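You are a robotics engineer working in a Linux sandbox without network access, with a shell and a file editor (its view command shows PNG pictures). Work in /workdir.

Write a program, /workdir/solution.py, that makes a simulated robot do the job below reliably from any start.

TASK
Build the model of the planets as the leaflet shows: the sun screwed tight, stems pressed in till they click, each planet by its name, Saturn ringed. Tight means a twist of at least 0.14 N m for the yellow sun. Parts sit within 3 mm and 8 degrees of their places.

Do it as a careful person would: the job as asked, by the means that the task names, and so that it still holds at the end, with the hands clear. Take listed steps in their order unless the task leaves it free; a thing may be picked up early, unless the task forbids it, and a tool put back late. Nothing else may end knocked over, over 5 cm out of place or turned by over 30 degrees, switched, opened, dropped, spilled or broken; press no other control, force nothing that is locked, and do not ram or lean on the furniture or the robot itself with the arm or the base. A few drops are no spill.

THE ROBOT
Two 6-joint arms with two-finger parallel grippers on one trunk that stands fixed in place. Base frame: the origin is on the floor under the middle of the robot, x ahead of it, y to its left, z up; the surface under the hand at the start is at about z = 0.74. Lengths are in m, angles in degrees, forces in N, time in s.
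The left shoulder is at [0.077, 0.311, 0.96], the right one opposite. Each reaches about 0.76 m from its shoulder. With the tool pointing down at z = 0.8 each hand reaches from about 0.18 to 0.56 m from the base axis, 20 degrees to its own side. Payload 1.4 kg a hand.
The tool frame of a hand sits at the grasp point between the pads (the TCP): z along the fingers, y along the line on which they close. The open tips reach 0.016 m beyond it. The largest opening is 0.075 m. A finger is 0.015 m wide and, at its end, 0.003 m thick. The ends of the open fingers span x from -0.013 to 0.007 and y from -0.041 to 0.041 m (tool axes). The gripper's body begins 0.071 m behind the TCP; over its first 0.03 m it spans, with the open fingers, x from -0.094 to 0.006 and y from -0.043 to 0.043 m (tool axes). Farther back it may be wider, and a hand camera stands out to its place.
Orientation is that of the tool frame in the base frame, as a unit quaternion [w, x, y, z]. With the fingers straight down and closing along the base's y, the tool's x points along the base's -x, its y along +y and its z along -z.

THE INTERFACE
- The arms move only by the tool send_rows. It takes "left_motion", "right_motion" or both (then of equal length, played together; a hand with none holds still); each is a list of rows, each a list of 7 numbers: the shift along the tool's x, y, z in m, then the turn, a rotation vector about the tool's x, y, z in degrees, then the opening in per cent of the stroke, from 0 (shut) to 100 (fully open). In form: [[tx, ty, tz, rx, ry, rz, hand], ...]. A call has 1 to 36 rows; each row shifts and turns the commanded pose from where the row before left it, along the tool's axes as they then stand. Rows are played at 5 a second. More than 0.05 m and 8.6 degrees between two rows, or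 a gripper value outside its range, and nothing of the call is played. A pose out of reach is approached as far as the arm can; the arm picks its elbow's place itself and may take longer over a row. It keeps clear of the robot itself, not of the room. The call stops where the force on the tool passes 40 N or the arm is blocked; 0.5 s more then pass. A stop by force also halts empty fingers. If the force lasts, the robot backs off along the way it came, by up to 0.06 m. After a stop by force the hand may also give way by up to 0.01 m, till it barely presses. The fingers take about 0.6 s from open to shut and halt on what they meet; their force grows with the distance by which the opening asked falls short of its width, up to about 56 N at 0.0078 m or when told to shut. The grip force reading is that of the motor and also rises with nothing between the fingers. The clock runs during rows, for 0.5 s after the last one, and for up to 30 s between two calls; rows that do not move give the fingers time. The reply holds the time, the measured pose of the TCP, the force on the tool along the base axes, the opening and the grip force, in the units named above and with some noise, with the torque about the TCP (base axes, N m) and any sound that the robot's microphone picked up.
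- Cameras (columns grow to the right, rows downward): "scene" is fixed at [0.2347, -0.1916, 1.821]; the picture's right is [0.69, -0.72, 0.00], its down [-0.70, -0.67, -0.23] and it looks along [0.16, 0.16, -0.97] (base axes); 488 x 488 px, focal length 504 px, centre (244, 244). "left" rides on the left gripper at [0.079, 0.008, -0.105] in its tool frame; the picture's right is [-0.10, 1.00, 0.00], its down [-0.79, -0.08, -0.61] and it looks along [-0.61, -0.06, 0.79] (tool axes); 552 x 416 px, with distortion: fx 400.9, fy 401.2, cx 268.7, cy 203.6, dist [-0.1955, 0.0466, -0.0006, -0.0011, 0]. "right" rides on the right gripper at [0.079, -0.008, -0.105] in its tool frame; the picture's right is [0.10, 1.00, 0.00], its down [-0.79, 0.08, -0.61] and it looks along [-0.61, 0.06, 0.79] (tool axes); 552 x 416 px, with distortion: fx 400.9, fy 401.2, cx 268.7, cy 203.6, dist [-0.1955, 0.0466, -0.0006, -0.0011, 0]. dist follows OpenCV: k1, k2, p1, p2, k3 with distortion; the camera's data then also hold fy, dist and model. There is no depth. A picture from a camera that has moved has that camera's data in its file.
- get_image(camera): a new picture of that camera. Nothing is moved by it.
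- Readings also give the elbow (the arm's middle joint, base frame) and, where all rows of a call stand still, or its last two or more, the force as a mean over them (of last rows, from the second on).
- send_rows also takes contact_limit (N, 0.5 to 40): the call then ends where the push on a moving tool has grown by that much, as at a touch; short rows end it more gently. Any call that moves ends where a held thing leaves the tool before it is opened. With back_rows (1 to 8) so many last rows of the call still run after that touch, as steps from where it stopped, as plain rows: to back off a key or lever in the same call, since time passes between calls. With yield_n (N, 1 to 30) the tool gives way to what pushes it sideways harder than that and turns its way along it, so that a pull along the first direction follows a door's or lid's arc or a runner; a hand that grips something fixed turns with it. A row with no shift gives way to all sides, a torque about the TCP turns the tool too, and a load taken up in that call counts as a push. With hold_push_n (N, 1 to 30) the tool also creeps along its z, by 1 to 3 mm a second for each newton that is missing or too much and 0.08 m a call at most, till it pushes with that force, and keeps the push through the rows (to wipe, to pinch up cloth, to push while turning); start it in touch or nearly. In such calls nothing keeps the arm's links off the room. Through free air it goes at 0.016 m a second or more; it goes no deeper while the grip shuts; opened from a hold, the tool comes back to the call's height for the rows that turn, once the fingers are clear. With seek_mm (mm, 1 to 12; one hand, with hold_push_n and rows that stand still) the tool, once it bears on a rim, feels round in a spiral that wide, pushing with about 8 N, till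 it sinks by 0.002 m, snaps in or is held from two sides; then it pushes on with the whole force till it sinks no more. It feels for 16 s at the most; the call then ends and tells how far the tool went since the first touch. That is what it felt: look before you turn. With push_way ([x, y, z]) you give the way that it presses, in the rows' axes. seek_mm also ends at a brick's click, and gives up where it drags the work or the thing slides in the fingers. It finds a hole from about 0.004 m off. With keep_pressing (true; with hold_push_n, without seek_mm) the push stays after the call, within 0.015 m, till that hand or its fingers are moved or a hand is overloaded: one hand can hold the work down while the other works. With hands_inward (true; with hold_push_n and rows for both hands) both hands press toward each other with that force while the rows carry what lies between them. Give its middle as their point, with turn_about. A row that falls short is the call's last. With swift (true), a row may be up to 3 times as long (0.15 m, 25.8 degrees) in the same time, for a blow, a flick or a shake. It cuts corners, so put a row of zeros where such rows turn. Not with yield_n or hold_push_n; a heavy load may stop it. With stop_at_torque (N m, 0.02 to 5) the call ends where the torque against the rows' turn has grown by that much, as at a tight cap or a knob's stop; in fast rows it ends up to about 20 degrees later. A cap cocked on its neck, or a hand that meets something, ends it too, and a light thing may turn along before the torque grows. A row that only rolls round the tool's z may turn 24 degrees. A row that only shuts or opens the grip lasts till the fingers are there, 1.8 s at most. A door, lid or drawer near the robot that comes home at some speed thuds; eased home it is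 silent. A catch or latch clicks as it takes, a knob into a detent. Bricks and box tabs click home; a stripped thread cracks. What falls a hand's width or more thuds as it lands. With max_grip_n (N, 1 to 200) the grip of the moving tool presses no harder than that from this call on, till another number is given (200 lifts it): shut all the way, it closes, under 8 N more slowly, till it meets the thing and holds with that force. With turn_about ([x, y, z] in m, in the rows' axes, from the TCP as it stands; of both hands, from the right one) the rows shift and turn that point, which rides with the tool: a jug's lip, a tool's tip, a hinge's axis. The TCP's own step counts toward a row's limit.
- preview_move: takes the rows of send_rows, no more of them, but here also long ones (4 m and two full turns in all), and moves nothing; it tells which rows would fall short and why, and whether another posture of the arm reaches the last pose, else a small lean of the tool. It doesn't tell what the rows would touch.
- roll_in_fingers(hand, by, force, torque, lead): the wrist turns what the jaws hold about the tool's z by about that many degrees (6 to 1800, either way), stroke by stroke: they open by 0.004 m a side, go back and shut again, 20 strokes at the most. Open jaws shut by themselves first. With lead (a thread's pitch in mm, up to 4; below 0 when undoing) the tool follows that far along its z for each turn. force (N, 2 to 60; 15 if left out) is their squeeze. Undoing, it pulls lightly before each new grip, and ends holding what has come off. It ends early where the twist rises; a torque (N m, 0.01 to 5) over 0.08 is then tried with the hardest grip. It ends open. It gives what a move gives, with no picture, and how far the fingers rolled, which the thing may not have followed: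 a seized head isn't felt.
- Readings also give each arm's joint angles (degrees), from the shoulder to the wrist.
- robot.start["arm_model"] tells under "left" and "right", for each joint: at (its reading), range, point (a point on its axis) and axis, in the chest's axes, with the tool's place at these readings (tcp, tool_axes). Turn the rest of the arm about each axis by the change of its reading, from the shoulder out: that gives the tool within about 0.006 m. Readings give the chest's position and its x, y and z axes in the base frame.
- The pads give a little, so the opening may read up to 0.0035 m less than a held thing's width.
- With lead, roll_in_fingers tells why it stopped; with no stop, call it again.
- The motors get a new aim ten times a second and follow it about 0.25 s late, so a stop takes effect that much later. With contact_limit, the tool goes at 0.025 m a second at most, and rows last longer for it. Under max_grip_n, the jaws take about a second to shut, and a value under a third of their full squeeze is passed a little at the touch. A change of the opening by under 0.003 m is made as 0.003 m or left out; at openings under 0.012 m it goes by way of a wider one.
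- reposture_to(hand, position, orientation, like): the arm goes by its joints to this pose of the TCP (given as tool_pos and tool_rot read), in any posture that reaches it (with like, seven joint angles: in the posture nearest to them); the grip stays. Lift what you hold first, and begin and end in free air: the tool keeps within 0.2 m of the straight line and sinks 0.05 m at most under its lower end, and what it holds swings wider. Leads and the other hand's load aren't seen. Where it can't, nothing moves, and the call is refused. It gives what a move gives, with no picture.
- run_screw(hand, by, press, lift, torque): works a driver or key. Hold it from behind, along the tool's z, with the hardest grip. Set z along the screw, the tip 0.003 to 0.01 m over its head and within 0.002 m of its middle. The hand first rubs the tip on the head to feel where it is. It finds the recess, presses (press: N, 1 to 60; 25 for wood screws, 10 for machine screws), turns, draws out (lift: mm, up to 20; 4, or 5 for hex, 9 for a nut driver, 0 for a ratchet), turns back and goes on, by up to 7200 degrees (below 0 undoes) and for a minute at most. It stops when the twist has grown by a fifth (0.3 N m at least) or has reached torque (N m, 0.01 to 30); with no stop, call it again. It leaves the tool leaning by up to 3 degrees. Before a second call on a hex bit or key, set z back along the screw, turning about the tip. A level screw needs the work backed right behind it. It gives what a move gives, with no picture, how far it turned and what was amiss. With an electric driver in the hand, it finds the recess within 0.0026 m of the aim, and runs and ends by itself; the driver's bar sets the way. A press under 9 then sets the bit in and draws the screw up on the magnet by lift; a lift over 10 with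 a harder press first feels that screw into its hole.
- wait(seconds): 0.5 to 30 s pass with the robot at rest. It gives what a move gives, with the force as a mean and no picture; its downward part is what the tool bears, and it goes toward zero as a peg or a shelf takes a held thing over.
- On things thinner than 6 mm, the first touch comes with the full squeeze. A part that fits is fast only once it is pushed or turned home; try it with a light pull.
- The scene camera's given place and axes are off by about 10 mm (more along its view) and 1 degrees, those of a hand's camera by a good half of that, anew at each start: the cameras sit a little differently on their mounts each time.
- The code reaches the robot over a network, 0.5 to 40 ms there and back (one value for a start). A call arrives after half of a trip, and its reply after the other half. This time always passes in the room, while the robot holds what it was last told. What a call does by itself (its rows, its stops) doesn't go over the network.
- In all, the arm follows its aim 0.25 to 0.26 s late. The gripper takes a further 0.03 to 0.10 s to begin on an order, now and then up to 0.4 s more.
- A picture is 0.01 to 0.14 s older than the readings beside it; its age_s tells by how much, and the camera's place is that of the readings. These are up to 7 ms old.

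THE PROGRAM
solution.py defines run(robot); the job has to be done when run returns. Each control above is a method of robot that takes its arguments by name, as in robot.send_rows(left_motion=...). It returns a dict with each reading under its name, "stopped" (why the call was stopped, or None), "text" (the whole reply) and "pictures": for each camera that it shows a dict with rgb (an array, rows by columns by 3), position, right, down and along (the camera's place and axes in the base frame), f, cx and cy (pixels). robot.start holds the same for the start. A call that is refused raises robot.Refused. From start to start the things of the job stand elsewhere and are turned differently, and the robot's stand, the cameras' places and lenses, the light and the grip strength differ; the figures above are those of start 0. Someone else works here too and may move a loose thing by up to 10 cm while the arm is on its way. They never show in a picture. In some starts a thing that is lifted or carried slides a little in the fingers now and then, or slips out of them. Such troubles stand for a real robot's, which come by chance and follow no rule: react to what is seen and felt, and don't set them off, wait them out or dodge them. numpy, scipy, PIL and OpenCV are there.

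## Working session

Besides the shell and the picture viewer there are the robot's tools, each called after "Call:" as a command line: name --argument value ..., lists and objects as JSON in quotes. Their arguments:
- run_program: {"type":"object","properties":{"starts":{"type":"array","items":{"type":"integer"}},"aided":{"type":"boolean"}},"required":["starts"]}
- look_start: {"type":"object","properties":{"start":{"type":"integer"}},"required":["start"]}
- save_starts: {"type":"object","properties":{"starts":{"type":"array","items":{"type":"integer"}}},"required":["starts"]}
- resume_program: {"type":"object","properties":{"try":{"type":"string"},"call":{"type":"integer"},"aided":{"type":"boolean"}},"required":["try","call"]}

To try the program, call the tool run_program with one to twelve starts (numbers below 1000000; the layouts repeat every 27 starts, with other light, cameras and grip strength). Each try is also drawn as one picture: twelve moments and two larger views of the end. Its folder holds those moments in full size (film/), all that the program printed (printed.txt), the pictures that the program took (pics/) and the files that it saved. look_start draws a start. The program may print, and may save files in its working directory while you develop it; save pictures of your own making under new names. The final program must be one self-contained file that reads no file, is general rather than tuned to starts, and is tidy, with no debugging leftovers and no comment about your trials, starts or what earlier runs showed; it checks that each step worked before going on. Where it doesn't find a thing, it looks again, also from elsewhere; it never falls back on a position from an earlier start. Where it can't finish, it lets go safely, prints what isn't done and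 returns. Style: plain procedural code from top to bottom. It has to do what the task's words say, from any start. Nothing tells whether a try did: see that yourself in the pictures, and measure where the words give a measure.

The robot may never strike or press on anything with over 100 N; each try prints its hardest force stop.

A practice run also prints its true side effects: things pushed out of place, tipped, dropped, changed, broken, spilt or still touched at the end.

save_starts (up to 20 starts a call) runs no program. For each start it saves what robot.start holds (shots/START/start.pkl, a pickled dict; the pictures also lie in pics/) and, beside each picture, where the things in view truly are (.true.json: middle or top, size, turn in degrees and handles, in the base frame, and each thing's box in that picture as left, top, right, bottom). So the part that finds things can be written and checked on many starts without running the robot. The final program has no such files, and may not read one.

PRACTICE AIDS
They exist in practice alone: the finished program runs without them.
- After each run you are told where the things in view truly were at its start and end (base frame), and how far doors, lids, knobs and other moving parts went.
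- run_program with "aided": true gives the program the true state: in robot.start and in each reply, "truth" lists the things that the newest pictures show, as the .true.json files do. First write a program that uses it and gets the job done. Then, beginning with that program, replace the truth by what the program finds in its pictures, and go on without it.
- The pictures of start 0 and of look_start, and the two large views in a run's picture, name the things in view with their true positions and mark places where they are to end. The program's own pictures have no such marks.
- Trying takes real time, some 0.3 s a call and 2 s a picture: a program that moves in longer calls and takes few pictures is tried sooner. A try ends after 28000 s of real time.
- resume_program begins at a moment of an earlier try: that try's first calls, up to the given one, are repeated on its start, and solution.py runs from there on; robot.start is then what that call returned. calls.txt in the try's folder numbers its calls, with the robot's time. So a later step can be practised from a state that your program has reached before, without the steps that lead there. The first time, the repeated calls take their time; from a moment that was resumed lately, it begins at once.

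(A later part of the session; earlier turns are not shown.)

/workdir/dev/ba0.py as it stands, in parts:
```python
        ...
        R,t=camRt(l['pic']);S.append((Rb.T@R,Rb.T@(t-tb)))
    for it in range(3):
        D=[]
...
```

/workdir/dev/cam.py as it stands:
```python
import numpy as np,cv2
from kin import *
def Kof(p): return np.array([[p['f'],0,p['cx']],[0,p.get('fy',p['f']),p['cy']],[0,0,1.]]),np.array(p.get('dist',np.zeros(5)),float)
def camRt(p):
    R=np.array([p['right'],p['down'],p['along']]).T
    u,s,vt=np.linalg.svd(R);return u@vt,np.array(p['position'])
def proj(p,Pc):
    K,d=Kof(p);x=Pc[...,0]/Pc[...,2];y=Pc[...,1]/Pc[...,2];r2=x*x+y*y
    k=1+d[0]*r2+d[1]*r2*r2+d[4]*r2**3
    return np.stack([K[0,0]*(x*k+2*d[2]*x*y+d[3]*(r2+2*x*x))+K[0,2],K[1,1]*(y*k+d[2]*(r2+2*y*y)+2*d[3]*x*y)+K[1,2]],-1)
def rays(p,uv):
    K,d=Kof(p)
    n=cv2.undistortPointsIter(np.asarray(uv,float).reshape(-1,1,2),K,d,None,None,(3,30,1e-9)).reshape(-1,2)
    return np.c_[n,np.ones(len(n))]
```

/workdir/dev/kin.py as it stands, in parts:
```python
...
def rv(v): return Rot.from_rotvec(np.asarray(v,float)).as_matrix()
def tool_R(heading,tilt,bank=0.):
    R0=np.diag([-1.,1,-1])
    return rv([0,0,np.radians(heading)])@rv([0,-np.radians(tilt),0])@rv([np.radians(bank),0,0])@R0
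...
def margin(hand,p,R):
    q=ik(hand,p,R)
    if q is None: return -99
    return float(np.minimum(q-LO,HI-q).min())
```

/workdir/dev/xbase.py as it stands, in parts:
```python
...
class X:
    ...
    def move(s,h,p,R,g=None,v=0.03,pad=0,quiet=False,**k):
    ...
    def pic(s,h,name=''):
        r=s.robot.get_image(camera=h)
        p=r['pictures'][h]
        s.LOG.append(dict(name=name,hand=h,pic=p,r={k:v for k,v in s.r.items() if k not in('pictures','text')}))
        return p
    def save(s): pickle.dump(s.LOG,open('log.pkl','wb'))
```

Call:
run_program --starts '[0]' --aided true

```text
start 0: the program ran to its end; ended at 23 s after 26 calls; force stops 0; side effects: none; picture: runs/006_start0/film.png
truly, at the start (base frame, m): planet board middle [0.437, 0.004, 0.77], turned -168.0 degrees; grey planet middle [0.516, -0.325, 0.754], turned -90.0 degrees; cream planet middle [0.451, -0.245, 0.757], turned -90.0 degrees; blue planet middle [0.584, -0.326, 0.757], turned -90.0 degrees; red planet middle [0.516, -0.245, 0.755], turned -90.0 degrees; orange planet middle [0.656, -0.246, 0.766], turned -90.0 degrees; planet ring middle [0.635, 0.358, 0.755], turned -92.0 degrees; beige planet middle [0.656, -0.326, 0.762], turned -90.0 degrees; teal planet middle [0.451, -0.325, 0.76], turned -90.0 degrees; purple planet middle [0.584, -0.246, 0.759], turned -90.0 degrees; short silver stem middle [0.358, 0.221, 0.746], turned 57.0 degrees; long gold stem middle [0.437, 0.354, 0.786], turned -92.0 degrees; short silver stem middle [0.48, 0.283, 0.771], turned -92.0 degrees; long gold stem middle [0.482, 0.353, 0.786], turned -92.0 degrees; short silver stem middle [0.525, 0.282, 0.771], turned -92.0 degrees; long gold stem middle [0.527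, 0.352, 0.786], turned -92.0 degrees
truly, at the end (base frame, m): planet board middle [0.288, 0.023, 0.77], turned -136.0 degrees; grey planet middle [0.516, -0.325, 0.754], turned -90.0 degrees; cream planet middle [0.451, -0.245, 0.757], turned -90.0 degrees; blue planet middle [0.584, -0.326, 0.757], turned -90.0 degrees; red planet middle [0.516, -0.245, 0.755], turned -90.0 degrees; orange planet middle [0.656, -0.246, 0.766], turned -90.0 degrees; planet ring middle [0.635, 0.358, 0.755], turned -92.0 degrees; beige planet middle [0.656, -0.326, 0.762], turned -90.0 degrees; teal planet middle [0.451, -0.325, 0.76], turned -90.0 degrees; purple planet middle [0.584, -0.246, 0.759], turned -90.0 degrees; short silver stem middle [0.358, 0.221, 0.746], turned 57.0 degrees; long gold stem middle [0.437, 0.354, 0.786], turned -92.0 degrees; short silver stem middle [0.48, 0.283, 0.771], turned -92.0 degrees; long gold stem middle [0.482, 0.353, 0.786], turned -92.0 degrees; short silver stem middle [0.525, 0.282, 0.771], turned -92.0 degrees; long gold stem middle [0.527, 0.352, 0.786], turned -92.0 degrees
move left [0.536  0.0424 0.864 ] err [-1.3  2.2  1.4] [ 0.  -0.   0.1] None 4.2 [-6.6, 4.9, -0.4] [0.0, 0.06, 0.0] 0.038 0.0 []
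move left [0.566  0.0274 0.794 ] err [-2.3  1.   2.1] [0.1 0.1 0.1] None 6.1 [-4.8, 2.9, 0.2] [0.0, 0.06, -0.02] 0.038 0.0 []
move left [0.566  0.0274 0.794 ] err [-1.  -0.2  2.2] [-0.1 -0.1  0.1] None 8.1 [-4.2, 3.0, -0.8] [0.2, -0.05, 0.01] 0.0134 55.8 []
[([0.437, 0.005, 0.77], -168.0, 0)]
move left [0.536  0.0274 0.794 ] err [21.3  1.8  3.1] [-1.1 -3.6  1.2] None 9.6 [14.4, -5.3, 1.0] [-0.18, 0.17, -0.03] 0.0132 55.7 []
[([0.433, 0.006, 0.77], -167.0, 0)]
move left [0.506  0.0274 0.794 ] err [26.8  9.3  3.3] [-0.6 -4.1  3. ] None 10.9 [11.9, -2.4, 0.0] [-0.34, 0.21, -0.06] 0.0136 55.7 []
[([0.411, 0.007, 0.771], -164.0, 0)]
move left [0.476  0.0274 0.794 ] err [24.  10.1  3.3] [-0.3 -3.4  3.5] None 12.3 [12.3, -2.1, -0.1] [-0.37, 0.08, 0.11] 0.0136 55.7 []
[([0.381, 0.001, 0.77], -161.0, 0)]
move left [0.446  0.0274 0.794 ] err [22.3  7.4  2.5] [-0.4 -3.2  3.5] None 13.7 [7.9, -0.2, 0.1] [-0.3, 0.14, 0.09] 0.0136 55.7 []
[([0.352, -0.008, 0.77], -158.0, 0)]
move left [0.426  0.0474 0.794 ] err [17.6  2.8  2.3] [-0.5 -3.   0.8] None 15.2 [7.1, -0.6, 0.7] [-0.09, 0.09, -0.21] 0.0136 56.1 []
[([0.333, -0.003, 0.77], -153.0, 0)]
move left [0.406  0.0674 0.794 ] err [16.   0.4  1.2] [-0.1 -2.7  0.6] None 16.7 [4.7, 1.6, 0.0] [-0.18, 0.02, -0.18] 0.0136 55.7 []
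[([0.317, 0.004, 0.77], -148.0, 0)]
move left [0.386  0.0874 0.794 ] err [15.2 -2.5  0.5] [-0.1 -2.6 -0.2] None 18.1 [5.4, -0.8, 0.2] [0.15, -0.01, -0.17] 0.0136 56.2 []
[([0.303, 0.012, 0.77], -142.0, 0)]
move left [0.366  0.1074 0.794 ] err [11.1 -1.1 -0.5] [ 0.2 -2.  -0.2] None 19.4 [4.7, -1.7, 0.2] [0.06, 0.12, -0.13] 0.0136 55.4 []
[([0.288, 0.023, 0.77], -136.0, 0)]
move left [0.366  0.1074 0.794 ] err [ 3.8  2.1 -2. ] [ 0.7 -0.3 -0.2] None 21.3 [2.2, -0.8, -1.4] [0.02, -0.07, -0.03] 0.0446 0.0 []
move left [0.366  0.1074 0.894 ] err [ 1.3  1.3 -3.6] [ 0.9  0.2 -0.1] None 22.6 [-0.2, 0.3, -2.3] [0.0, -0.1, -0.04] 0.0446 0.1 []
```

```bash
cd /workdir
cat > solution.py <<'E'
import sys;sys.path.insert(0,'/workdir/dev')
from xbase import *
def run(robot):
    x=X(robot)
    B=[t for t in robot.start['truth'] if t['name']=='planet board'][0]
    c=np.array(B['centre']);c[2]=0.758
    rng=np.random.default_rng(1)
    pickle.dump((B,robot.start['arm_model']),open('board.pkl','wb'))
    for h,s in(('left',1),('right',-1)):
        x.pic(h,'start')
        n=0;tries=0
        rad=np.degrees(np.arctan2(c[1]-0.3*s,c[0]-0.06))
        V=[]
        while len(V)<14 and tries<3000:
            tries+=1
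            hd=rad+rng.uniform(-100,100);tilt=rng.uniform(-15,35);d=rng.uniform(0.22,0.36)
            tgt=c+rv([0,0,np.radians(B['yaw'])])@[rng.uniform(-.08,.08),rng.uniform(-.03,.03),0]
            R=tool_R(hd,tilt,rng.uniform(-10,10));al=R@np.array([-0.61,0,0.79]);p=tgt-al*(d-0.13)
            if margin(h,p,R)>4 and p[2]>0.84 and p[0]>0.27 and (p+R@[0.079,0,-0.105])[0]>0.2: V.append((hd,p,R))
        V.sort(key=lambda v:v[0]);V=V[::2]+V[1::2][::-1]
        x.move(h,[0.33,0.2*s,0.93],tool_R(-20*s,0),quiet=True)
        for i,(hd,p,R) in enumerate(V):
            x.move(h,p,R,pad=1,quiet=True);x.pic(h,h[0].upper()+str(i))
        x.move(h,[0.33,0.2*s,0.93],tool_R(-20*s,0),quiet=True)
        x.move(h,[0.27,0.42*s,0.93],tool_R(0,0),quiet=True)
        for g in (100,60,30,0):
            x.move(h,[0.27,0.42*s,0.93],tool_R(0,0),g,pad=2,quiet=True);x.pic(h,'g%d'%g)
    x.save()
E
```

```text
(no output)
```

Call:
run_program --starts '[3,8,12,13]' --aided true

```text
start 3: the program ran to its end; ended at 80 s after 80 calls; force stops 0; side effects: none; picture: runs/007_start3/film.png
truly, at the start (base frame, m): planet board middle [0.515, 0.083, 0.77], turned -84.0 degrees; grey planet middle [0.513, -0.276, 0.754], turned -89.0 degrees; cream planet middle [0.447, -0.197, 0.757], turned -89.0 degrees; blue planet middle [0.581, -0.274, 0.757], turned -89.0 degrees; red planet middle [0.512, -0.196, 0.755], turned -89.0 degrees; orange planet middle [0.652, -0.193, 0.766], turned -89.0 degrees; planet ring middle [0.632, 0.41, 0.755], turned -90.0 degrees; beige planet middle [0.653, -0.273, 0.762], turned -89.0 degrees; teal planet middle [0.448, -0.277, 0.76], turned -89.0 degrees; purple planet middle [0.58, -0.194, 0.759], turned -89.0 degrees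; short silver stem middle [0.391, 0.317, 0.749], turned 156.0 degrees; long gold stem middle [0.435, 0.4, 0.786], turned -90.0 degrees; short silver stem middle [0.48, 0.33, 0.771], turned -90.0 degrees; long gold stem middle [0.48, 0.4, 0.786], turned -90.0 degrees; short silver stem middle [0.525, 0.33, 0.771], turned -90.0 degrees; long gold stem middle [0.525, 0.4, 0.786], turned -90.0 degrees
truly, at the end (base frame, m): planet board middle [0.515, 0.083, 0.77], turned -84.0 degrees; grey planet middle [0.513, -0.276, 0.754], turned -89.0 degrees; cream planet middle [0.447, -0.197, 0.757], turned -89.0 degrees; blue planet middle [0.581, -0.274, 0.757], turned -89.0 degrees; red planet middle [0.512, -0.196, 0.755], turned -89.0 degrees; orange planet middle [0.652, -0.193, 0.766], turned -89.0 degrees; beige planet middle [0.653, -0.273, 0.762], turned -89.0 degrees; teal planet middle [0.448, -0.277, 0.76], turned -89.0 degrees; purple planet middle [0.58, -0.194, 0.759], turned -89.0 degrees; short silver stem middle [0.391, 0.317, 0.749], turned 156.0 degrees; long gold stem middle [0.435, 0.4, 0.786], turned -90.0 degrees; short silver stem middle [0.48, 0.33, 0.771], turned -90.0 degrees; long gold stem middle [0.48, 0.4, 0.786], turned -90.0 degrees; short silver stem middle [0.525, 0.33, 0.771], turned -90.0 degrees; long gold stem middle [0.525, 0.4, 0.786], turned -90.0 degrees; stem tray middle [0.54, 0.37, 0.748], turned -90.0 degrees

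start 8: the program ran to its end; ended at 85 s after 80 calls; force stops 0; side effects: none; picture: runs/007_start8/film.png
truly, at the start (base frame, m): planet board middle [0.462, 0.083, 0.77], turned -21.0 degrees; grey planet middle [0.505, -0.25, 0.754], turned -90.0 degrees; cream planet middle [0.44, -0.17, 0.757], turned -90.0 degrees; blue planet middle [0.573, -0.25, 0.757], turned -90.0 degrees; red planet middle [0.505, -0.17, 0.755], turned -90.0 degrees; orange planet middle [0.645, -0.17, 0.766], turned -90.0 degrees; planet ring middle [0.632, 0.41, 0.755], turned -90.0 degrees; beige planet middle [0.645, -0.25, 0.762], turned -90.0 degrees; teal planet middle [0.44, -0.25, 0.76], turned -90.0 degrees; purple planet middle [0.573, -0.17, 0.759], turned -90.0 degrees; short silver stem middle [0.408, 0.268, 0.746], turned -65.0 degrees; long gold stem middle [0.435, 0.4, 0.786], turned -90.0 degrees; short silver stem middle [0.48, 0.33, 0.771], turned -90.0 degrees; long gold stem middle [0.48, 0.4, 0.786], turned -90.0 degrees; short silver stem middle [0.525, 0.33, 0.771], turned -90.0 degrees; long gold stem middle [0.525, 0.4, 0.786], turned -90.0 degrees
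truly, at the end (base frame, m): planet board middle [0.462, 0.083, 0.77], turned -21.0 degrees; grey planet middle [0.505, -0.25, 0.754], turned -90.0 degrees; cream planet middle [0.44, -0.17, 0.757], turned -90.0 degrees; blue planet middle [0.573, -0.25, 0.757], turned -90.0 degrees; red planet middle [0.505, -0.17, 0.755], turned -90.0 degrees; orange planet middle [0.645, -0.17, 0.766], turned -90.0 degrees; planet ring middle [0.632, 0.41, 0.755], turned -90.0 degrees; beige planet middle [0.645, -0.25, 0.762], turned -90.0 degrees; teal planet middle [0.44, -0.25, 0.76], turned -90.0 degrees; purple planet middle [0.573, -0.17, 0.759], turned -90.0 degrees; short silver stem middle [0.408, 0.268, 0.746], turned -65.0 degrees; long gold stem middle [0.435, 0.4, 0.786], turned -90.0 degrees; short silver stem middle [0.48, 0.33, 0.771], turned -90.0 degrees; long gold stem middle [0.48, 0.4, 0.786], turned -90.0 degrees; short silver stem middle [0.525, 0.33, 0.771], turned -90.0 degrees; long gold stem middle [0.525, 0.4, 0.786], turned -90.0 degrees

start 12: the program ran to its end; ended at 90 s after 80 calls; force stops 0; side effects: none; picture: runs/007_start12/film.png
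truly, at the start (base frame, m): planet board middle [0.439, 0.068, 0.77], turned 163.0 degrees; grey planet middle [0.496, -0.262, 0.754], turned -92.0 degrees; cream planet middle [0.433, -0.18, 0.757], turned -92.0 degrees; blue planet middle [0.564, -0.264, 0.757], turned -92.0 degrees; red planet middle [0.498, -0.182, 0.755], turned -92.0 degrees; orange planet middle [0.638, -0.187, 0.766], turned -92.0 degrees; planet ring middle [0.632, 0.41, 0.755], turned -90.0 degrees; beige planet middle [0.635, -0.267, 0.762], turned -92.0 degrees; teal planet middle [0.431, -0.26, 0.76], turned -92.0 degrees; purple planet middle [0.566, -0.184, 0.759], turned -92.0 degrees; short silver stem middle [0.24, 0.297, 0.746], turned 119.0 degrees; long gold stem middle [0.435, 0.4, 0.786], turned -90.0 degrees; short silver stem middle [0.48, 0.33, 0.771], turned -90.0 degrees; long gold stem middle [0.48, 0.4, 0.786], turned -90.0 degrees; short silver stem middle [0.525, 0.33, 0.771], turned -90.0 degrees; long gold stem middle [0.525, 0.4, 0.786], turned -90.0 degrees
truly, at the end (base frame, m): planet board middle [0.439, 0.068, 0.77], turned 163.0 degrees; grey planet middle [0.496, -0.262, 0.754], turned -92.0 degrees; cream planet middle [0.433, -0.18, 0.757], turned -92.0 degrees; blue planet middle [0.564, -0.264, 0.757], turned -92.0 degrees; red planet middle [0.498, -0.182, 0.755], turned -92.0 degrees; orange planet middle [0.638, -0.187, 0.766], turned -92.0 degrees; planet ring middle [0.632, 0.41, 0.755], turned -90.0 degrees; beige planet middle [0.635, -0.267, 0.762], turned -92.0 degrees; teal planet middle [0.431, -0.26, 0.76], turned -92.0 degrees; purple planet middle [0.566, -0.184, 0.759], turned -92.0 degrees; short silver stem middle [0.24,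 0.297, 0.746], turned 119.0 degrees; long gold stem middle [0.435, 0.4, 0.786], turned -90.0 degrees; short silver stem middle [0.48, 0.33, 0.771], turned -90.0 degrees; long gold stem middle [0.48, 0.4, 0.786], turned -90.0 degrees; short silver stem middle [0.525, 0.33, 0.771], turned -90.0 degrees; long gold stem middle [0.525, 0.4, 0.786], turned -90.0 degrees

start 13: the program ran to its end; ended at 87 s after 80 calls; force stops 0; side effects: none; picture: runs/007_start13/film.png
truly, at the start (base frame, m): planet board middle [0.441, -0.134, 0.77], turned 26.0 degrees; grey planet middle [0.505, -0.45, 0.754], turned -90.0 degrees; cream planet middle [0.44, -0.37, 0.757], turned -90.0 degrees; blue planet middle [0.573, -0.45, 0.757], turned -90.0 degrees; red planet middle [0.505, -0.37, 0.755], turned -90.0 degrees; orange planet middle [0.645, -0.37, 0.766], turned -90.0 degrees; planet ring middle [0.632, 0.228, 0.755], turned -88.0 degrees; beige planet middle [0.645, -0.45, 0.762], turned -90.0 degrees; teal planet middle [0.44, -0.45, 0.76], turned -90.0 degrees; purple planet middle [0.573, -0.37, 0.759], turned -90.0 degrees; short silver stem middle [0.438, 0.139, 0.771], turned -88.0 degrees; long gold stem middle [0.435, 0.209, 0.786], turned -88.0 degrees; short silver stem middle [0.483, 0.141, 0.771], turned -88.0 degrees; long gold stem middle [0.48, 0.211, 0.786], turned -88.0 degrees; short silver stem middle [0.528, 0.143, 0.771], turned -88.0 degrees; long gold stem middle [0.525, 0.213, 0.786], turned -88.0 degrees
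truly, at the end (base frame, m): planet board middle [0.441, -0.134, 0.77], turned 26.0 degrees; grey planet middle [0.505, -0.45, 0.754], turned -90.0 degrees; cream planet middle [0.44, -0.37, 0.757], turned -90.0 degrees; blue planet middle [0.573, -0.45, 0.757], turned -90.0 degrees; red planet middle [0.505, -0.37, 0.755], turned -90.0 degrees; orange planet middle [0.645, -0.37, 0.766], turned -90.0 degrees; planet ring middle [0.632, 0.228, 0.755], turned -88.0 degrees; beige planet middle [0.645, -0.45, 0.762], turned -90.0 degrees; teal planet middle [0.44, -0.45, 0.76], turned -90.0 degrees; purple planet middle [0.573, -0.37, 0.759], turned -90.0 degrees; short silver stem middle [0.438, 0.139, 0.771], turned -88.0 degrees; long gold stem middle [0.435, 0.209, 0.786], turned -88.0 degrees; short silver stem middle [0.483, 0.141, 0.771], turned -88.0 degrees; long gold stem middle [0.48, 0.211, 0.786], turned -88.0 degrees; short silver stem middle [0.528, 0.143, 0.771], turned -88.0 degrees; long gold stem middle [0.525, 0.213, 0.786], turned -88.0 degrees
```

```bash
cd /workdir; ls runs
```

```text
003_start1
004_start0
005_start0
006_start0
007_start12
007_start13
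007_start3
007_start8
```

```bash
cd /workdir; cat > dev/trk.py <<'E'
import sys;sys.path.insert(0,'/workdir/dev')
from cam import *
from scipy import ndimage as ni
G0=np.array([-0.0798,-0.0534,-0.0268,0.0011,0.0398,0.0709,0.1149,0.1427,0.0423,-0.1324,0.0056,0.0137])
def holes(G): return np.c_[G[:8],G[8]*np.array([-1,1]*4),np.zeros(8)]
def model(G,cam):
    P=[];T=[];K=[];H=holes(G);S=np.array([G[9],0,0])
    for i,h in enumerate(H):
        r=np.linalg.norm(h-S)
        y=np.linspace(-0.066,0.066,34)
        y=y[((y<0.016)|(y>0.028))&((y>-0.055)|(y<-0.067))&(np.abs(y-h[1])>0.008)]
        if i==0: y=y[np.abs(y)<0.064]
        a=np.arcsin(np.clip(y/r,-1,1));P.append(S+r*np.c_[np.cos(a),np.sin(a),0*a]);T.append(np.c_[-np.sin(a),np.cos(a),0*a]);K+=[0]*len(a)
        a=np.arange(12)*np.pi/6+0.26;P.append(h+G[10]*np.c_[np.cos(a),np.sin(a),0*a]);T.append(np.c_[-np.sin(a),np.cos(a),0*a]);K+=[1]*12
    C=np.array([[-.17,-.08,0],[.17,-.08,0],[.17,.08,0],[-.17,.08,0]])
    for i in range(4):
        a,b=C[i],C[(i+1)%4];d=(b-a)/np.linalg.norm(b-a);n=np.array([d[1],-d[0],0]);m=40 if i%2==0 else 20
        Q=a+np.linspace(0.04,0.96,m)[:,None]*(b-a)
        near=(cam-a)@n>0
        P.append(Q);T.append(np.tile(d,(m,1)));K+=[3 if near else 2]*m
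    return np.vstack(P),np.vstack(T),np.array(K)
def feats(p):
    im=cv2.GaussianBlur(p['rgb'].astype(np.float32),(0,0),0.6)
    blue=(im[...,2]-im[...,0])/(im[...,2]+im[...,0]+20)
    return im[...,0],blue,im@np.float32([.3,.5,.2])
def samp(I,uv): return cv2.remap(I,uv[...,0].astype(np.float32),uv[...,1].astype(np.float32),cv2.INTER_LINEAR,borderMode=cv2.BORDER_REPLICATE)
def measure(p,F,R,t,P,T,K,rng):
    Pc=(P-t)@R;uv=proj(p,Pc);N3=np.c_[T[:,1],-T[:,0],0*T[:,0]]
    tt=proj(p,(P+1e-4*T-t)@R)-uv;tt/=np.linalg.norm(tt,axis=1)[:,None]
    n=np.c_[tt[:,1],-tt[:,0]];n*=np.sign(((proj(p,(P+1e-4*N3-t)@R)-uv)*n).sum(1))[:,None]
    s=np.arange(-rng-5,rng+5.01,0.5)
    g=uv[:,None]+n[:,None]*s[None,:,None]
    pr=sum(samp(F[2],g+tt[:,None]*k) for k in(-1,0,1))/3;bl=samp(F[1],g)
    d1=ni.gaussian_filter1d(pr,1.6,axis=1,order=1);d2=-ni.gaussian_filter1d(pr,2.0,axis=1,order=2)*4
    inn=np.roll(bl,8,1)>0.12;out=np.roll(bl,-8,1)>0.12
    Kk=K[:,None]
    raw=np.where(Kk==0,d2,np.where(Kk==2,d1,-d1))
    resp=raw*np.where(Kk==0,inn&out,np.where(Kk==1,out&(np.roll(bl,3,1)<0.0),np.where(Kk==2,inn&(np.roll(bl,-8,1)<-0.06),inn&(np.roll(bl,-3,1)>0.12))))
    resp[:,:10]=0;resp[:,-10:]=0
    j=np.argmax(np.minimum(resp,8+0.2*resp)*np.exp(-0.5*(s/rng)**2),1).clip(1,len(s)-2);i=np.arange(len(j))
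    good=resp[i,j]>1.5
    for _ in range(4): j=(j+(raw[i,j+1]>raw[i,j]).astype(int)-(raw[i,j-1]>raw[i,j])).clip(1,len(s)-2)
    a,b,c=raw[i,j-1],raw[i,j],raw[i,j+1]
    off=s[j]+0.5*np.clip(0.5*(a-c)/np.minimum(a-2*b+c,-1e-6),-1,1)
    ok=good&(Pc[:,2]>0.03)&(uv[:,0]>6)&(uv[:,0]<545)&(uv[:,1]>6)&(uv[:,1]<409)&(np.hypot(Pc[:,0],Pc[:,1])<1.1*Pc[:,2])
    return ok,uv+n*off[:,None],n
def step(p,R,t,P,q,n,sc):
    def f(x): return ((proj(p,(P-t-x[3:])@(rv(x[:3])@R))-q)*n).sum(1)
    x=np.zeros(6)
    for it in range(5):
        r=f(x);J=np.array([(f(x+1e-5*e)-r)/1e-5 for e in np.eye(6)]).T
        w=1/(1+(r/sc)**2);H=J.T@(J*w[:,None])+np.diag([400.]*3+[1e4]*3)
        x-=np.linalg.solve(H,J.T@(w*r))
    return rv(x[:3])@R,t+x[3:],f(x),H
def template(G):
    s=0.0015;x,y=np.meshgrid(np.arange(-126,127)*s,np.arange(-66,67)*s)
    inside=(np.abs(x)<.17)&(np.abs(y)<.08)
    M=np.zeros(x.shape);S=G[9]
    for h in holes(G):
        M=np.maximum(M,0.6*(np.abs(np.hypot(x-S,y)-np.hypot(h[0]-S,h[1]))<s/2)*(np.abs(y)<0.072)*(x>S))
        M=np.maximum(M,np.hypot(x-h[0],y-h[1])<0.0056)
        M=np.maximum(M,0.7*(np.abs(x-h[0])<0.019)*(np.abs(y-h[1]+0.020)<0.0035))
    M=ni.gaussian_filter(M,1.2)-ni.gaussian_filter(M,6)
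    return np.float32(ni.gaussian_filter(inside*2.-1,1)),np.float32(M*inside)
def coarse(p,F,R,t,G,TT,span=9,reach=0.045):
    s=0.0015;k=int(reach/s);X,Y=np.meshgrid(np.arange(-126-k,127+k)*s,np.arange(-66-k,67+k)*s)
    blue=F[1]>0.12;near=cv2.morphologyEx(np.uint8(blue),cv2.MORPH_CLOSE,np.ones((13,13),np.uint8))>0
    A=np.float32(near*1.-(F[1]<-0.1)*~near)
    base=cv2.medianBlur(np.uint8(F[0]),21).astype(np.float32)
    B=np.float32(np.clip((F[0]-base)/60,0,1)*near)
    best=None
    for a in np.arange(-span,span+.1,1.5):
        Ra=rv([0,0,np.radians(a)])
        Pc=(np.stack([X,Y,0*X],-1)@Ra.T-t)@R;Pc[...,2]=np.maximum(Pc[...,2],1e-3);uv=proj(p,Pc)
        vis=(uv[...,0]>0)&(uv[...,0]<551)&(uv[...,1]>0)&(uv[...,1]<415)&(np.hypot(Pc[...,0],Pc[...,1])<1.1*Pc[...,2])
        S=cv2.matchTemplate(samp(A,uv)*vis,TT[0],cv2.TM_CCORR)+25*cv2.matchTemplate(samp(B,uv)*vis,TT[1],cv2.TM_CCORR)
        _,m,_,l=cv2.minMaxLoc(S)
        if best is None or m>best[0]: best=(m,Ra,np.array([(l[0]-k)*s,(l[1]-k)*s,0]))
    _,Ra,d=best
    return Ra.T@R,Ra.T@t-d
def track(p,R,t,G,TT=None):
    F=feats(p)
    if TT is not None: R,t=coarse(p,F,R,t,G,TT)
    for rng,sc in((12,4),(10,3),(8,2),(6,1.5),(5,1),(3,.5),(3,.4)):
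        P,T,K=model(G,t);ok,q,n=measure(p,F,R,t,P,T,K,rng)
        R,t,res,H=step(p,R,t,P[ok],q[ok],n[ok],sc)
    return R,t,ok,q,n,res,H,K
E
cat > dev/ba1.py <<'E'
from trk import *
import pickle
from scipy.optimize import least_squares
np.set_printoptions(precision=3,suppress=True,linewidth=200)
G=G0.copy();TT=template(G);A=[]
for s in (3,8,12,13):
    B,am=pickle.load(open(f'/workdir/runs/007_start{s}/board.pkl','rb'))
    Rb=rv([0,0,np.radians(B['yaw'])]);tb=np.r_[B['centre'][:2],0.758]
    out=[]
    for l in pickle.load(open(f'/workdir/runs/007_start{s}/log.pkl','rb')):
        if l['name'][0] not in 'LR': continue
        R,t=camRt(l['pic'])
        R,t,ok,q,n,res,H,K=track(l['pic'],Rb.T@R,Rb.T@(t-tb),G,TT)
        out.append(f"{ok.sum()}/{(np.abs(res)<0.7).mean():.2f}")
        A.append(dict(s=s,l=l,R=R,t=t,ok=ok,q=q,n=n,H=H,fr=(np.abs(res)<0.7).mean(),Rb=Rb,tb=tb,am=am,K=K,res=res))
    print(s,' '.join(out))
for it in range(2):
    HH=np.zeros((11,11));bb=np.zeros(11)
    for a in A:
        if a['fr']<0.7: continue
        def f(x):
            P=model(G+np.r_[x[6:],0],a['t'])[0][a['ok']]
            return ((proj(a['l']['pic'],(P-a['t']-x[3:6])@(rv(x[:3])@a['R']))-a['q'][a['ok']])*a['n'][a['ok']]).sum(1)
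        r=f(np.zeros(17));J=np.array([(f(1e-6*e)-r)/1e-6 for e in np.eye(17)]).T;w=1/(1+(r/.5)**2)
        H=J.T@(J*w[:,None]);b=J.T@(w*r);S=H[6:,:6]@np.linalg.inv(H[:6,:6])
        HH+=H[6:,6:]-S@H[:6,6:];bb+=b[6:]-S@b[:6]
    G[:11]-=np.linalg.solve(HH,bb)*1.3;print(G*1000)
    for a in A:
        a['R'],a['t'],a['ok'],a['q'],a['n'],a['res'],a['H'],a['K']=track(a['l']['pic'],a['R'],a['t'],G)
        a['fr']=(np.abs(a['res'])<0.7).mean()
for k in range(4):
    r=np.concatenate([a['res'][a['K'][a['ok']]==k] for a in A]);print(k,len(r),np.median(r),np.median(np.abs(r)),(np.abs(r)<0.7).mean())
for a in A: a['l']['pic']={k:v for k,v in a['l']['pic'].items() if k!='rgb'}
pickle.dump(A,open('/workdir/tmp/A.pkl','wb'))
E
cd dev; time python3 ba1.py
```

```text
3 157/0.82 282/0.77 361/0.76 320/0.79 298/0.69 311/0.72 344/0.82 224/0.75 364/0.79 245/0.76 293/0.78 249/0.76 235/0.75 225/0.79 297/0.80 288/0.81 315/0.78 90/0.71 159/0.35 344/0.72 341/0.80 175/0.62 338/0.74 341/0.76 122/0.57 328/0.83 120/0.58 153/0.56
8 281/0.79 307/0.80 306/0.75 363/0.73 298/0.78 231/0.74 268/0.78 254/0.78 283/0.84 238/0.79 300/0.73 327/0.83 309/0.77 244/0.79 307/0.80 339/0.79 343/0.68 85/0.59 289/0.81 141/0.66 252/0.85 297/0.80 268/0.82 278/0.79 238/0.87 329/0.71 317/0.73 293/0.81
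12 263/0.79 294/0.81 300/0.78 137/0.83 367/0.78 285/0.76 353/0.83 284/0.76 285/0.76 290/0.78 335/0.77 336/0.78 239/0.79 226/0.82 326/0.78 341/0.76 312/0.83 245/0.78 311/0.84 89/0.56 278/0.82 311/0.84 249/0.76 268/0.85 283/0.80 368/0.76 316/0.79 275/0.75
13 114/0.55 334/0.81 145/0.41 301/0.83 242/0.78 203/0.86 332/0.76 334/0.74 110/0.53 336/0.82 146/0.47 55/0.67 307/0.77 157/0.43 315/0.79 312/0.81 293/0.72 271/0.76 337/0.81 234/0.78 339/0.79 285/0.86 288/0.74 328/0.81 370/0.79 360/0.81 317/0.81 359/0.79
[ -79.609  -53.283  -26.657    1.256   39.944   71.077  115.146  142.939   42.267 -132.173    5.592   13.7  ]
[ -79.522  -53.205  -26.588    1.322   40.011   71.145  115.22   143.03    42.222 -132.155    5.588   13.7  ]
0 16292 -0.003065016324319333 0.09510475618963261 0.9715197643014977
1 7493 -0.12048258501320738 1.3825747535805555 0.2857333511277192
2 5228 0.06303733675755183 0.1814175586991202 0.8400918133129304
3 2514 -0.02894314934846113 0.13172907823443747 0.9009546539379475
real	0m32.384s
user	0m30.874s
sys	0m0.587s
```

```bash
cd /workdir/dev; cat > ../tmp/t.py <<'E'
import sys;sys.path.insert(0,'/workdir/dev')
from trk import *
import pickle
A=pickle.load(open('/workdir/tmp/A.pkl','rb'))
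G=np.array([-79.522,-53.205,-26.588,1.322,40.011,71.145,115.22,143.03,42.222,-132.155,5.588,13.7])/1000
L={s:{l['name']:l for l in pickle.load(open(f'/workdir/runs/007_start{s}/log.pkl','rb'))} for s in (3,13)}
tiles=[];bad=[]
for a in A:
    if a['s'] not in L: continue
    p=L[a['s']][a['l']['name']]['pic'];im=p['rgb'][:,:,::-1].copy()
    if a['fr']<0.6 and len(bad)<4:
        R,t=camRt(p)
        for (R,t),c in (((a['R'],a['t']),(0,0,255)),((a['Rb'].T@R,a['Rb'].T@(t-a['tb'])),(0,255,0))):
            for u in proj(p,(model(G,t)[0]-t)@R): cv2.circle(im,tuple(np.int32(u)),1,c,-1)
        bad.append(cv2.resize(im,(400,300)))
    elif a['fr']>0.75:
        for h in holes(G):
            Pc=(h-a['t'])@a['R'];u=proj(p,Pc)
            if Pc[2]<0.19 and 30<u[0]<520 and 30<u[1]<380 and len(tiles)<16 and im[int(u[1])+24,int(u[0])][0]>im[int(u[1])+24,int(u[0])][2]+30:
                x0,y0=int(u[0])-20,int(u[1])-20
                c=cv2.resize(im[y0:y0+40,x0:x0+40],(200,200),interpolation=cv2.INTER_CUBIC)
                an=np.arange(24)*np.pi/12
                for r in (0.0056,0.003):
                  for v in proj(p,(h+r*np.c_[np.cos(an),np.sin(an),0*an]-a['t'])@a['R']): cv2.circle(c,tuple(np.int32((v-[x0,y0]+.5)*5)),1,(0,0,255),-1)
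                tiles.append(c)
while len(tiles)<16: tiles.append(tiles[0]*0)
cv2.imwrite('/workdir/tmp/a.png',np.vstack([np.hstack(tiles[:8]),np.hstack(tiles[8:]),np.hstack(bad)]))
E
python3 ../tmp/t.py
```

```text
(no output)
```

View /workdir/tmp/a.png

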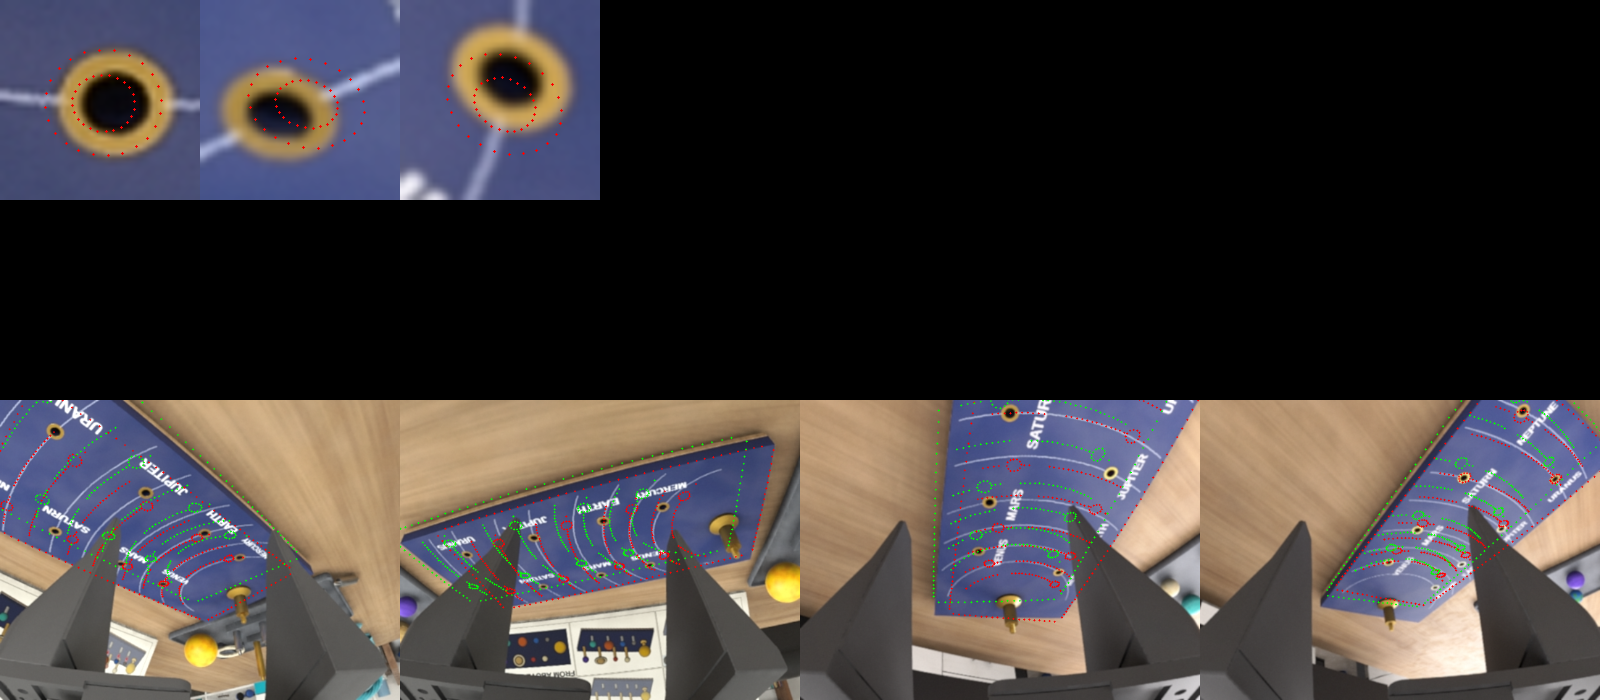

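```bash
cd /workdir/dev; cat > ../tmp/t.py <<'E'
import sys;sys.path.insert(0,'/workdir/dev')
from trk import *
import pickle
A=pickle.load(open('/workdir/tmp/A.pkl','rb'))
G=np.array([-79.522,-53.205,-26.588,1.322,40.011,71.145,115.22,143.03,42.222,-132.155,5.588,13.7])/1000
s=0.00025
X,Y=np.meshgrid(np.arange(-720,721)*s,np.arange(360,-361,-1)*s)
acc=np.zeros(X.shape+(3,));W=np.zeros(X.shape)
for st in (3,8,12,13):
  L={l['name']:l for l in pickle.load(open(f'/workdir/runs/007_start{st}/log.pkl','rb'))}
  for a in A:
    if a['s']!=st or a['fr']<0.75 or a['ok'].sum()<250: continue
    p=L[a['l']['name']]['pic'];im=p['rgb'][:,:,::-1].copy()
    g=L['g100']['pic']['rgb'] if False else None
    Pc=(np.stack([X,Y,0*X],-1)-a['t'])@a['R'];uv=proj(p,Pc)
    F=feats(p);near=cv2.dilate(cv2.morphologyEx(np.uint8(F[1]>0.12),cv2.MORPH_CLOSE,np.ones((25,25),np.uint8)),np.ones((7,7),np.uint8))
    vis=(uv[...,0]>0)&(uv[...,0]<551)&(uv[...,1]>0)&(uv[...,1]<415)&(np.hypot(Pc[...,0],Pc[...,1])<1.1*Pc[...,2])&(samp(near,uv)>0)
    w=vis*(a['t'][2]/np.linalg.norm(Pc,axis=-1)**3)**2
    acc+=samp(im,uv)*w[...,None];W+=w
M=(acc/np.maximum(W,1e-9)[...,None])
r=M[...,2]-M[...,0]
for h in holes(G):
    c=h[:2].copy()
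    for _ in range(5):
        m=(np.hypot(X-c[0],Y-c[1])<0.008)*np.clip(r+10,0,None);c=np.array([(m*X).sum(),(m*Y).sum()])/m.sum()
    d=np.hypot(X-c[0],Y-c[1])
    print((c*1000).round(2),(np.hypot(c[0]-G[9],c[1])-np.hypot(h[0]-G[9],h[1])).round(5),[int(M[...,2][(d>=k*.00025)&(d<k*.00025+.00025)].mean()) for k in range(9,28)])
cv2.imwrite('/workdir/tmp/a.png',M)
E
python3 ../tmp/t.py
```

```text
[-78.   -40.25] -0.0 [55, 70, 87, 106, 126, 141, 152, 159, 161, 160, 155, 147, 135, 123, 110, 98, 88, 81, 76]
[-54.64  44.82] 1e-05 [50, 66, 87, 109, 131, 148, 161, 167, 170, 168, 163, 154, 142, 127, 112, 100, 91, 85, 80]
[-25.85 -40.36] 1e-05 [63, 79, 96, 113, 128, 141, 152, 158, 160, 159, 155, 147, 138, 127, 117, 107, 98, 92, 87]
[ 0.63 44.57] 7e-05 [58, 74, 92, 110, 128, 143, 154, 161, 163, 162, 157, 149, 139, 127, 115, 104, 96, 89, 85]
[ 40.33 -40.74] -4e-05 [67, 80, 94, 108, 120, 131, 140, 146, 149, 148, 144, 138, 131, 122, 114, 106, 99, 93, 88]
[70.89 44.02] 0.00012 [64, 78, 91, 105, 118, 130, 139, 146, 149, 148, 144, 137, 128, 118, 108, 99, 90, 83, 78]
[115.45 -41.09] 3e-05 [69, 81, 92, 104, 114, 124, 130, 136, 138, 138, 135, 130, 125, 118, 112, 105, 99, 93, 89]
[142.9   43.49] 6e-05 [75, 87, 98, 108, 117, 125, 131, 137, 140, 140, 138, 133, 128, 121, 115, 108, 102, 95, 90][ WARN:0@9.312] global loadsave.cpp:1063 imwrite_ Unsupported depth image for selected encoder is fallbacked to CV_8U.
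```

View /workdir/tmp/a.png

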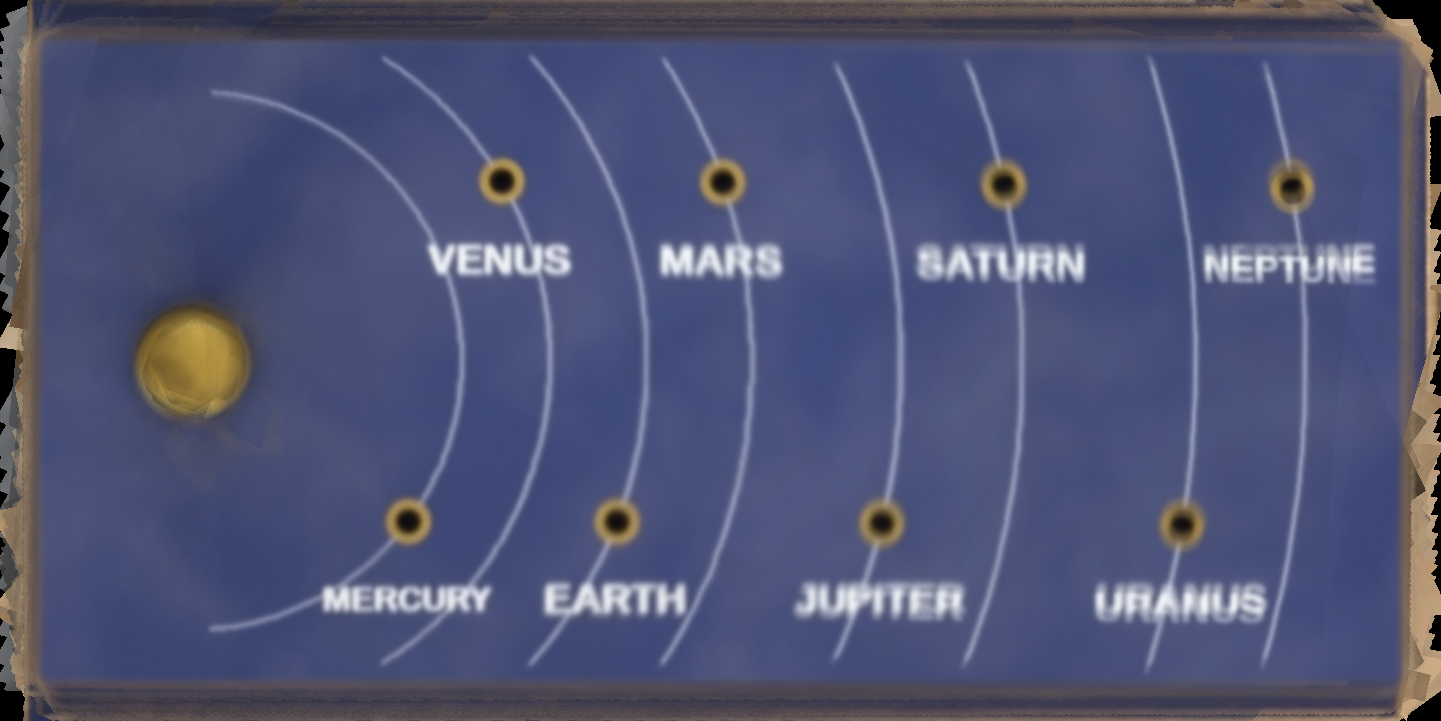

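```bash
cd /workdir/dev; python3 - <<'E'
s=open('trk.py').read()
s=s.replace("G0=np.array([-0.0798,-0.0534,-0.0268,0.0011,0.0398,0.0709,0.1149,0.1427,0.0423,-0.1324,0.0056,0.0137])","G0=np.array([-0.078,-0.0547,-0.0258,0.0006,0.0404,0.0708,0.1156,0.1428,0.045,-0.132,0.0055,-0.040])")
s=s.replace("G[8]*np.array([-1,1]*4)","np.array([G[11],G[8]]*4)")
s=s.replace("y=y[((y<0.016)|(y>0.028))&((y>-0.055)|(y<-0.067))&(np.abs(y-h[1])>0.008)]","y=y[((y<0.020)|(y>0.031))&((y>-0.054)|(y<-0.065))&(np.abs(y-[-.04,.045][i%2])>0.008)]")
open('trk.py','w').write(s)
s=open('ba1.py').read()
s=s.replace("(11,11)","(12,12)").replace("zeros(11)","zeros(12)").replace("np.r_[x[6:],0]","x[6:]").replace("(17)","(18)").replace("G[:11]-=","G-=").replace("range(2)","range(3)")
s=s.replace("""        out.append(""","""        if ok.sum()<200 or (np.abs(res)<0.7).mean()<0.8:
            R0,t0=camRt(l['pic']);R0,t0=Rb.T@R0,Rb.T@(t0-tb);pv=t0+R0[:,2]*0.13;best=((np.abs(res)<0.7).sum(),(R,t,ok,q,n,res,H,K))
            for an in np.arange(6)*np.pi/3:
                D=rv(0.07*np.array([np.cos(an),np.sin(an),0]));o=track(l['pic'],D@R0,pv+D@(t0-pv),G,TT)
                if (np.abs(o[5])<0.7).sum()>best[0]: best=((np.abs(o[5])<0.7).sum(),o)
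            R,t,ok,q,n,res,H,K=best[1];out.append('*')
        out.append(""")
open('ba1.py','w').write(s)
E
time python3 ba1.py
```

```text
3 * 158/0.98 281/0.96 359/0.97 325/0.96 299/0.96 308/0.97 356/0.93 230/0.97 368/0.98 255/0.96 303/0.91 252/0.98 237/1.00 224/0.99 306/0.92 298/0.90 323/0.91 240/0.90 324/0.83 351/0.85 349/0.89 * 340/0.79 342/0.80 341/0.87 281/0.91 339/0.88 * 317/0.88 * 325/0.90
8 281/0.96 308/0.98 307/0.92 362/0.92 304/0.96 229/0.91 277/0.92 264/0.94 295/0.89 243/0.91 292/0.93 328/0.97 311/0.97 243/0.96 307/0.90 344/0.87 367/0.83 * 310/0.85 300/0.87 303/0.87 262/0.87 310/0.86 281/0.86 285/0.88 278/0.88 328/0.83 317/0.85 296/0.91
12 268/0.95 300/0.98 301/0.95 * 140/0.94 373/0.95 289/0.99 354/0.89 286/0.95 285/0.94 302/0.93 344/0.95 341/0.97 244/0.94 234/0.97 322/0.97 345/0.93 313/0.96 248/0.96 316/0.89 290/0.94 283/0.88 318/0.89 249/0.98 * 268/0.92 278/0.93 * 365/0.94 325/0.96 277/0.96
13 * 232/0.94 334/0.95 * 253/0.92 302/0.93 243/0.93 * 285/0.87 331/0.87 338/0.84 220/0.94 334/0.92 293/0.94 * 117/0.91 310/0.94 * 277/0.92 314/0.97 314/0.91 295/0.96 271/0.95 336/0.93 238/0.87 340/0.96 294/0.90 287/0.96 331/0.88 373/0.92 357/0.92 318/0.93 361/0.97
[ -77.983  -54.932  -25.908    0.197   40.356   70.366  115.485  142.53    45.062 -132.264    5.746  -40.043]
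[ -78.023  -54.965  -25.947    0.181   40.302   70.356  115.442  142.507   45.083 -132.31     5.768  -40.041]
[ -78.022  -54.964  -25.945    0.18    40.305   70.355  115.443  142.506   45.086 -132.309    5.773  -40.045]
0 17123 -0.004692672871956511 0.08777319395839295 0.9977223617356772
1 8287 -0.09122254838604733 0.28680924704150307 0.8527814649450948
2 5329 0.12100140615375075 0.15049488677795456 0.9861137173953838
3 2549 -0.10904341135683907 0.13627087652790082 0.9446841898783837
real	0m52.049s
user	0m50.186s
sys	0m0.946s
```

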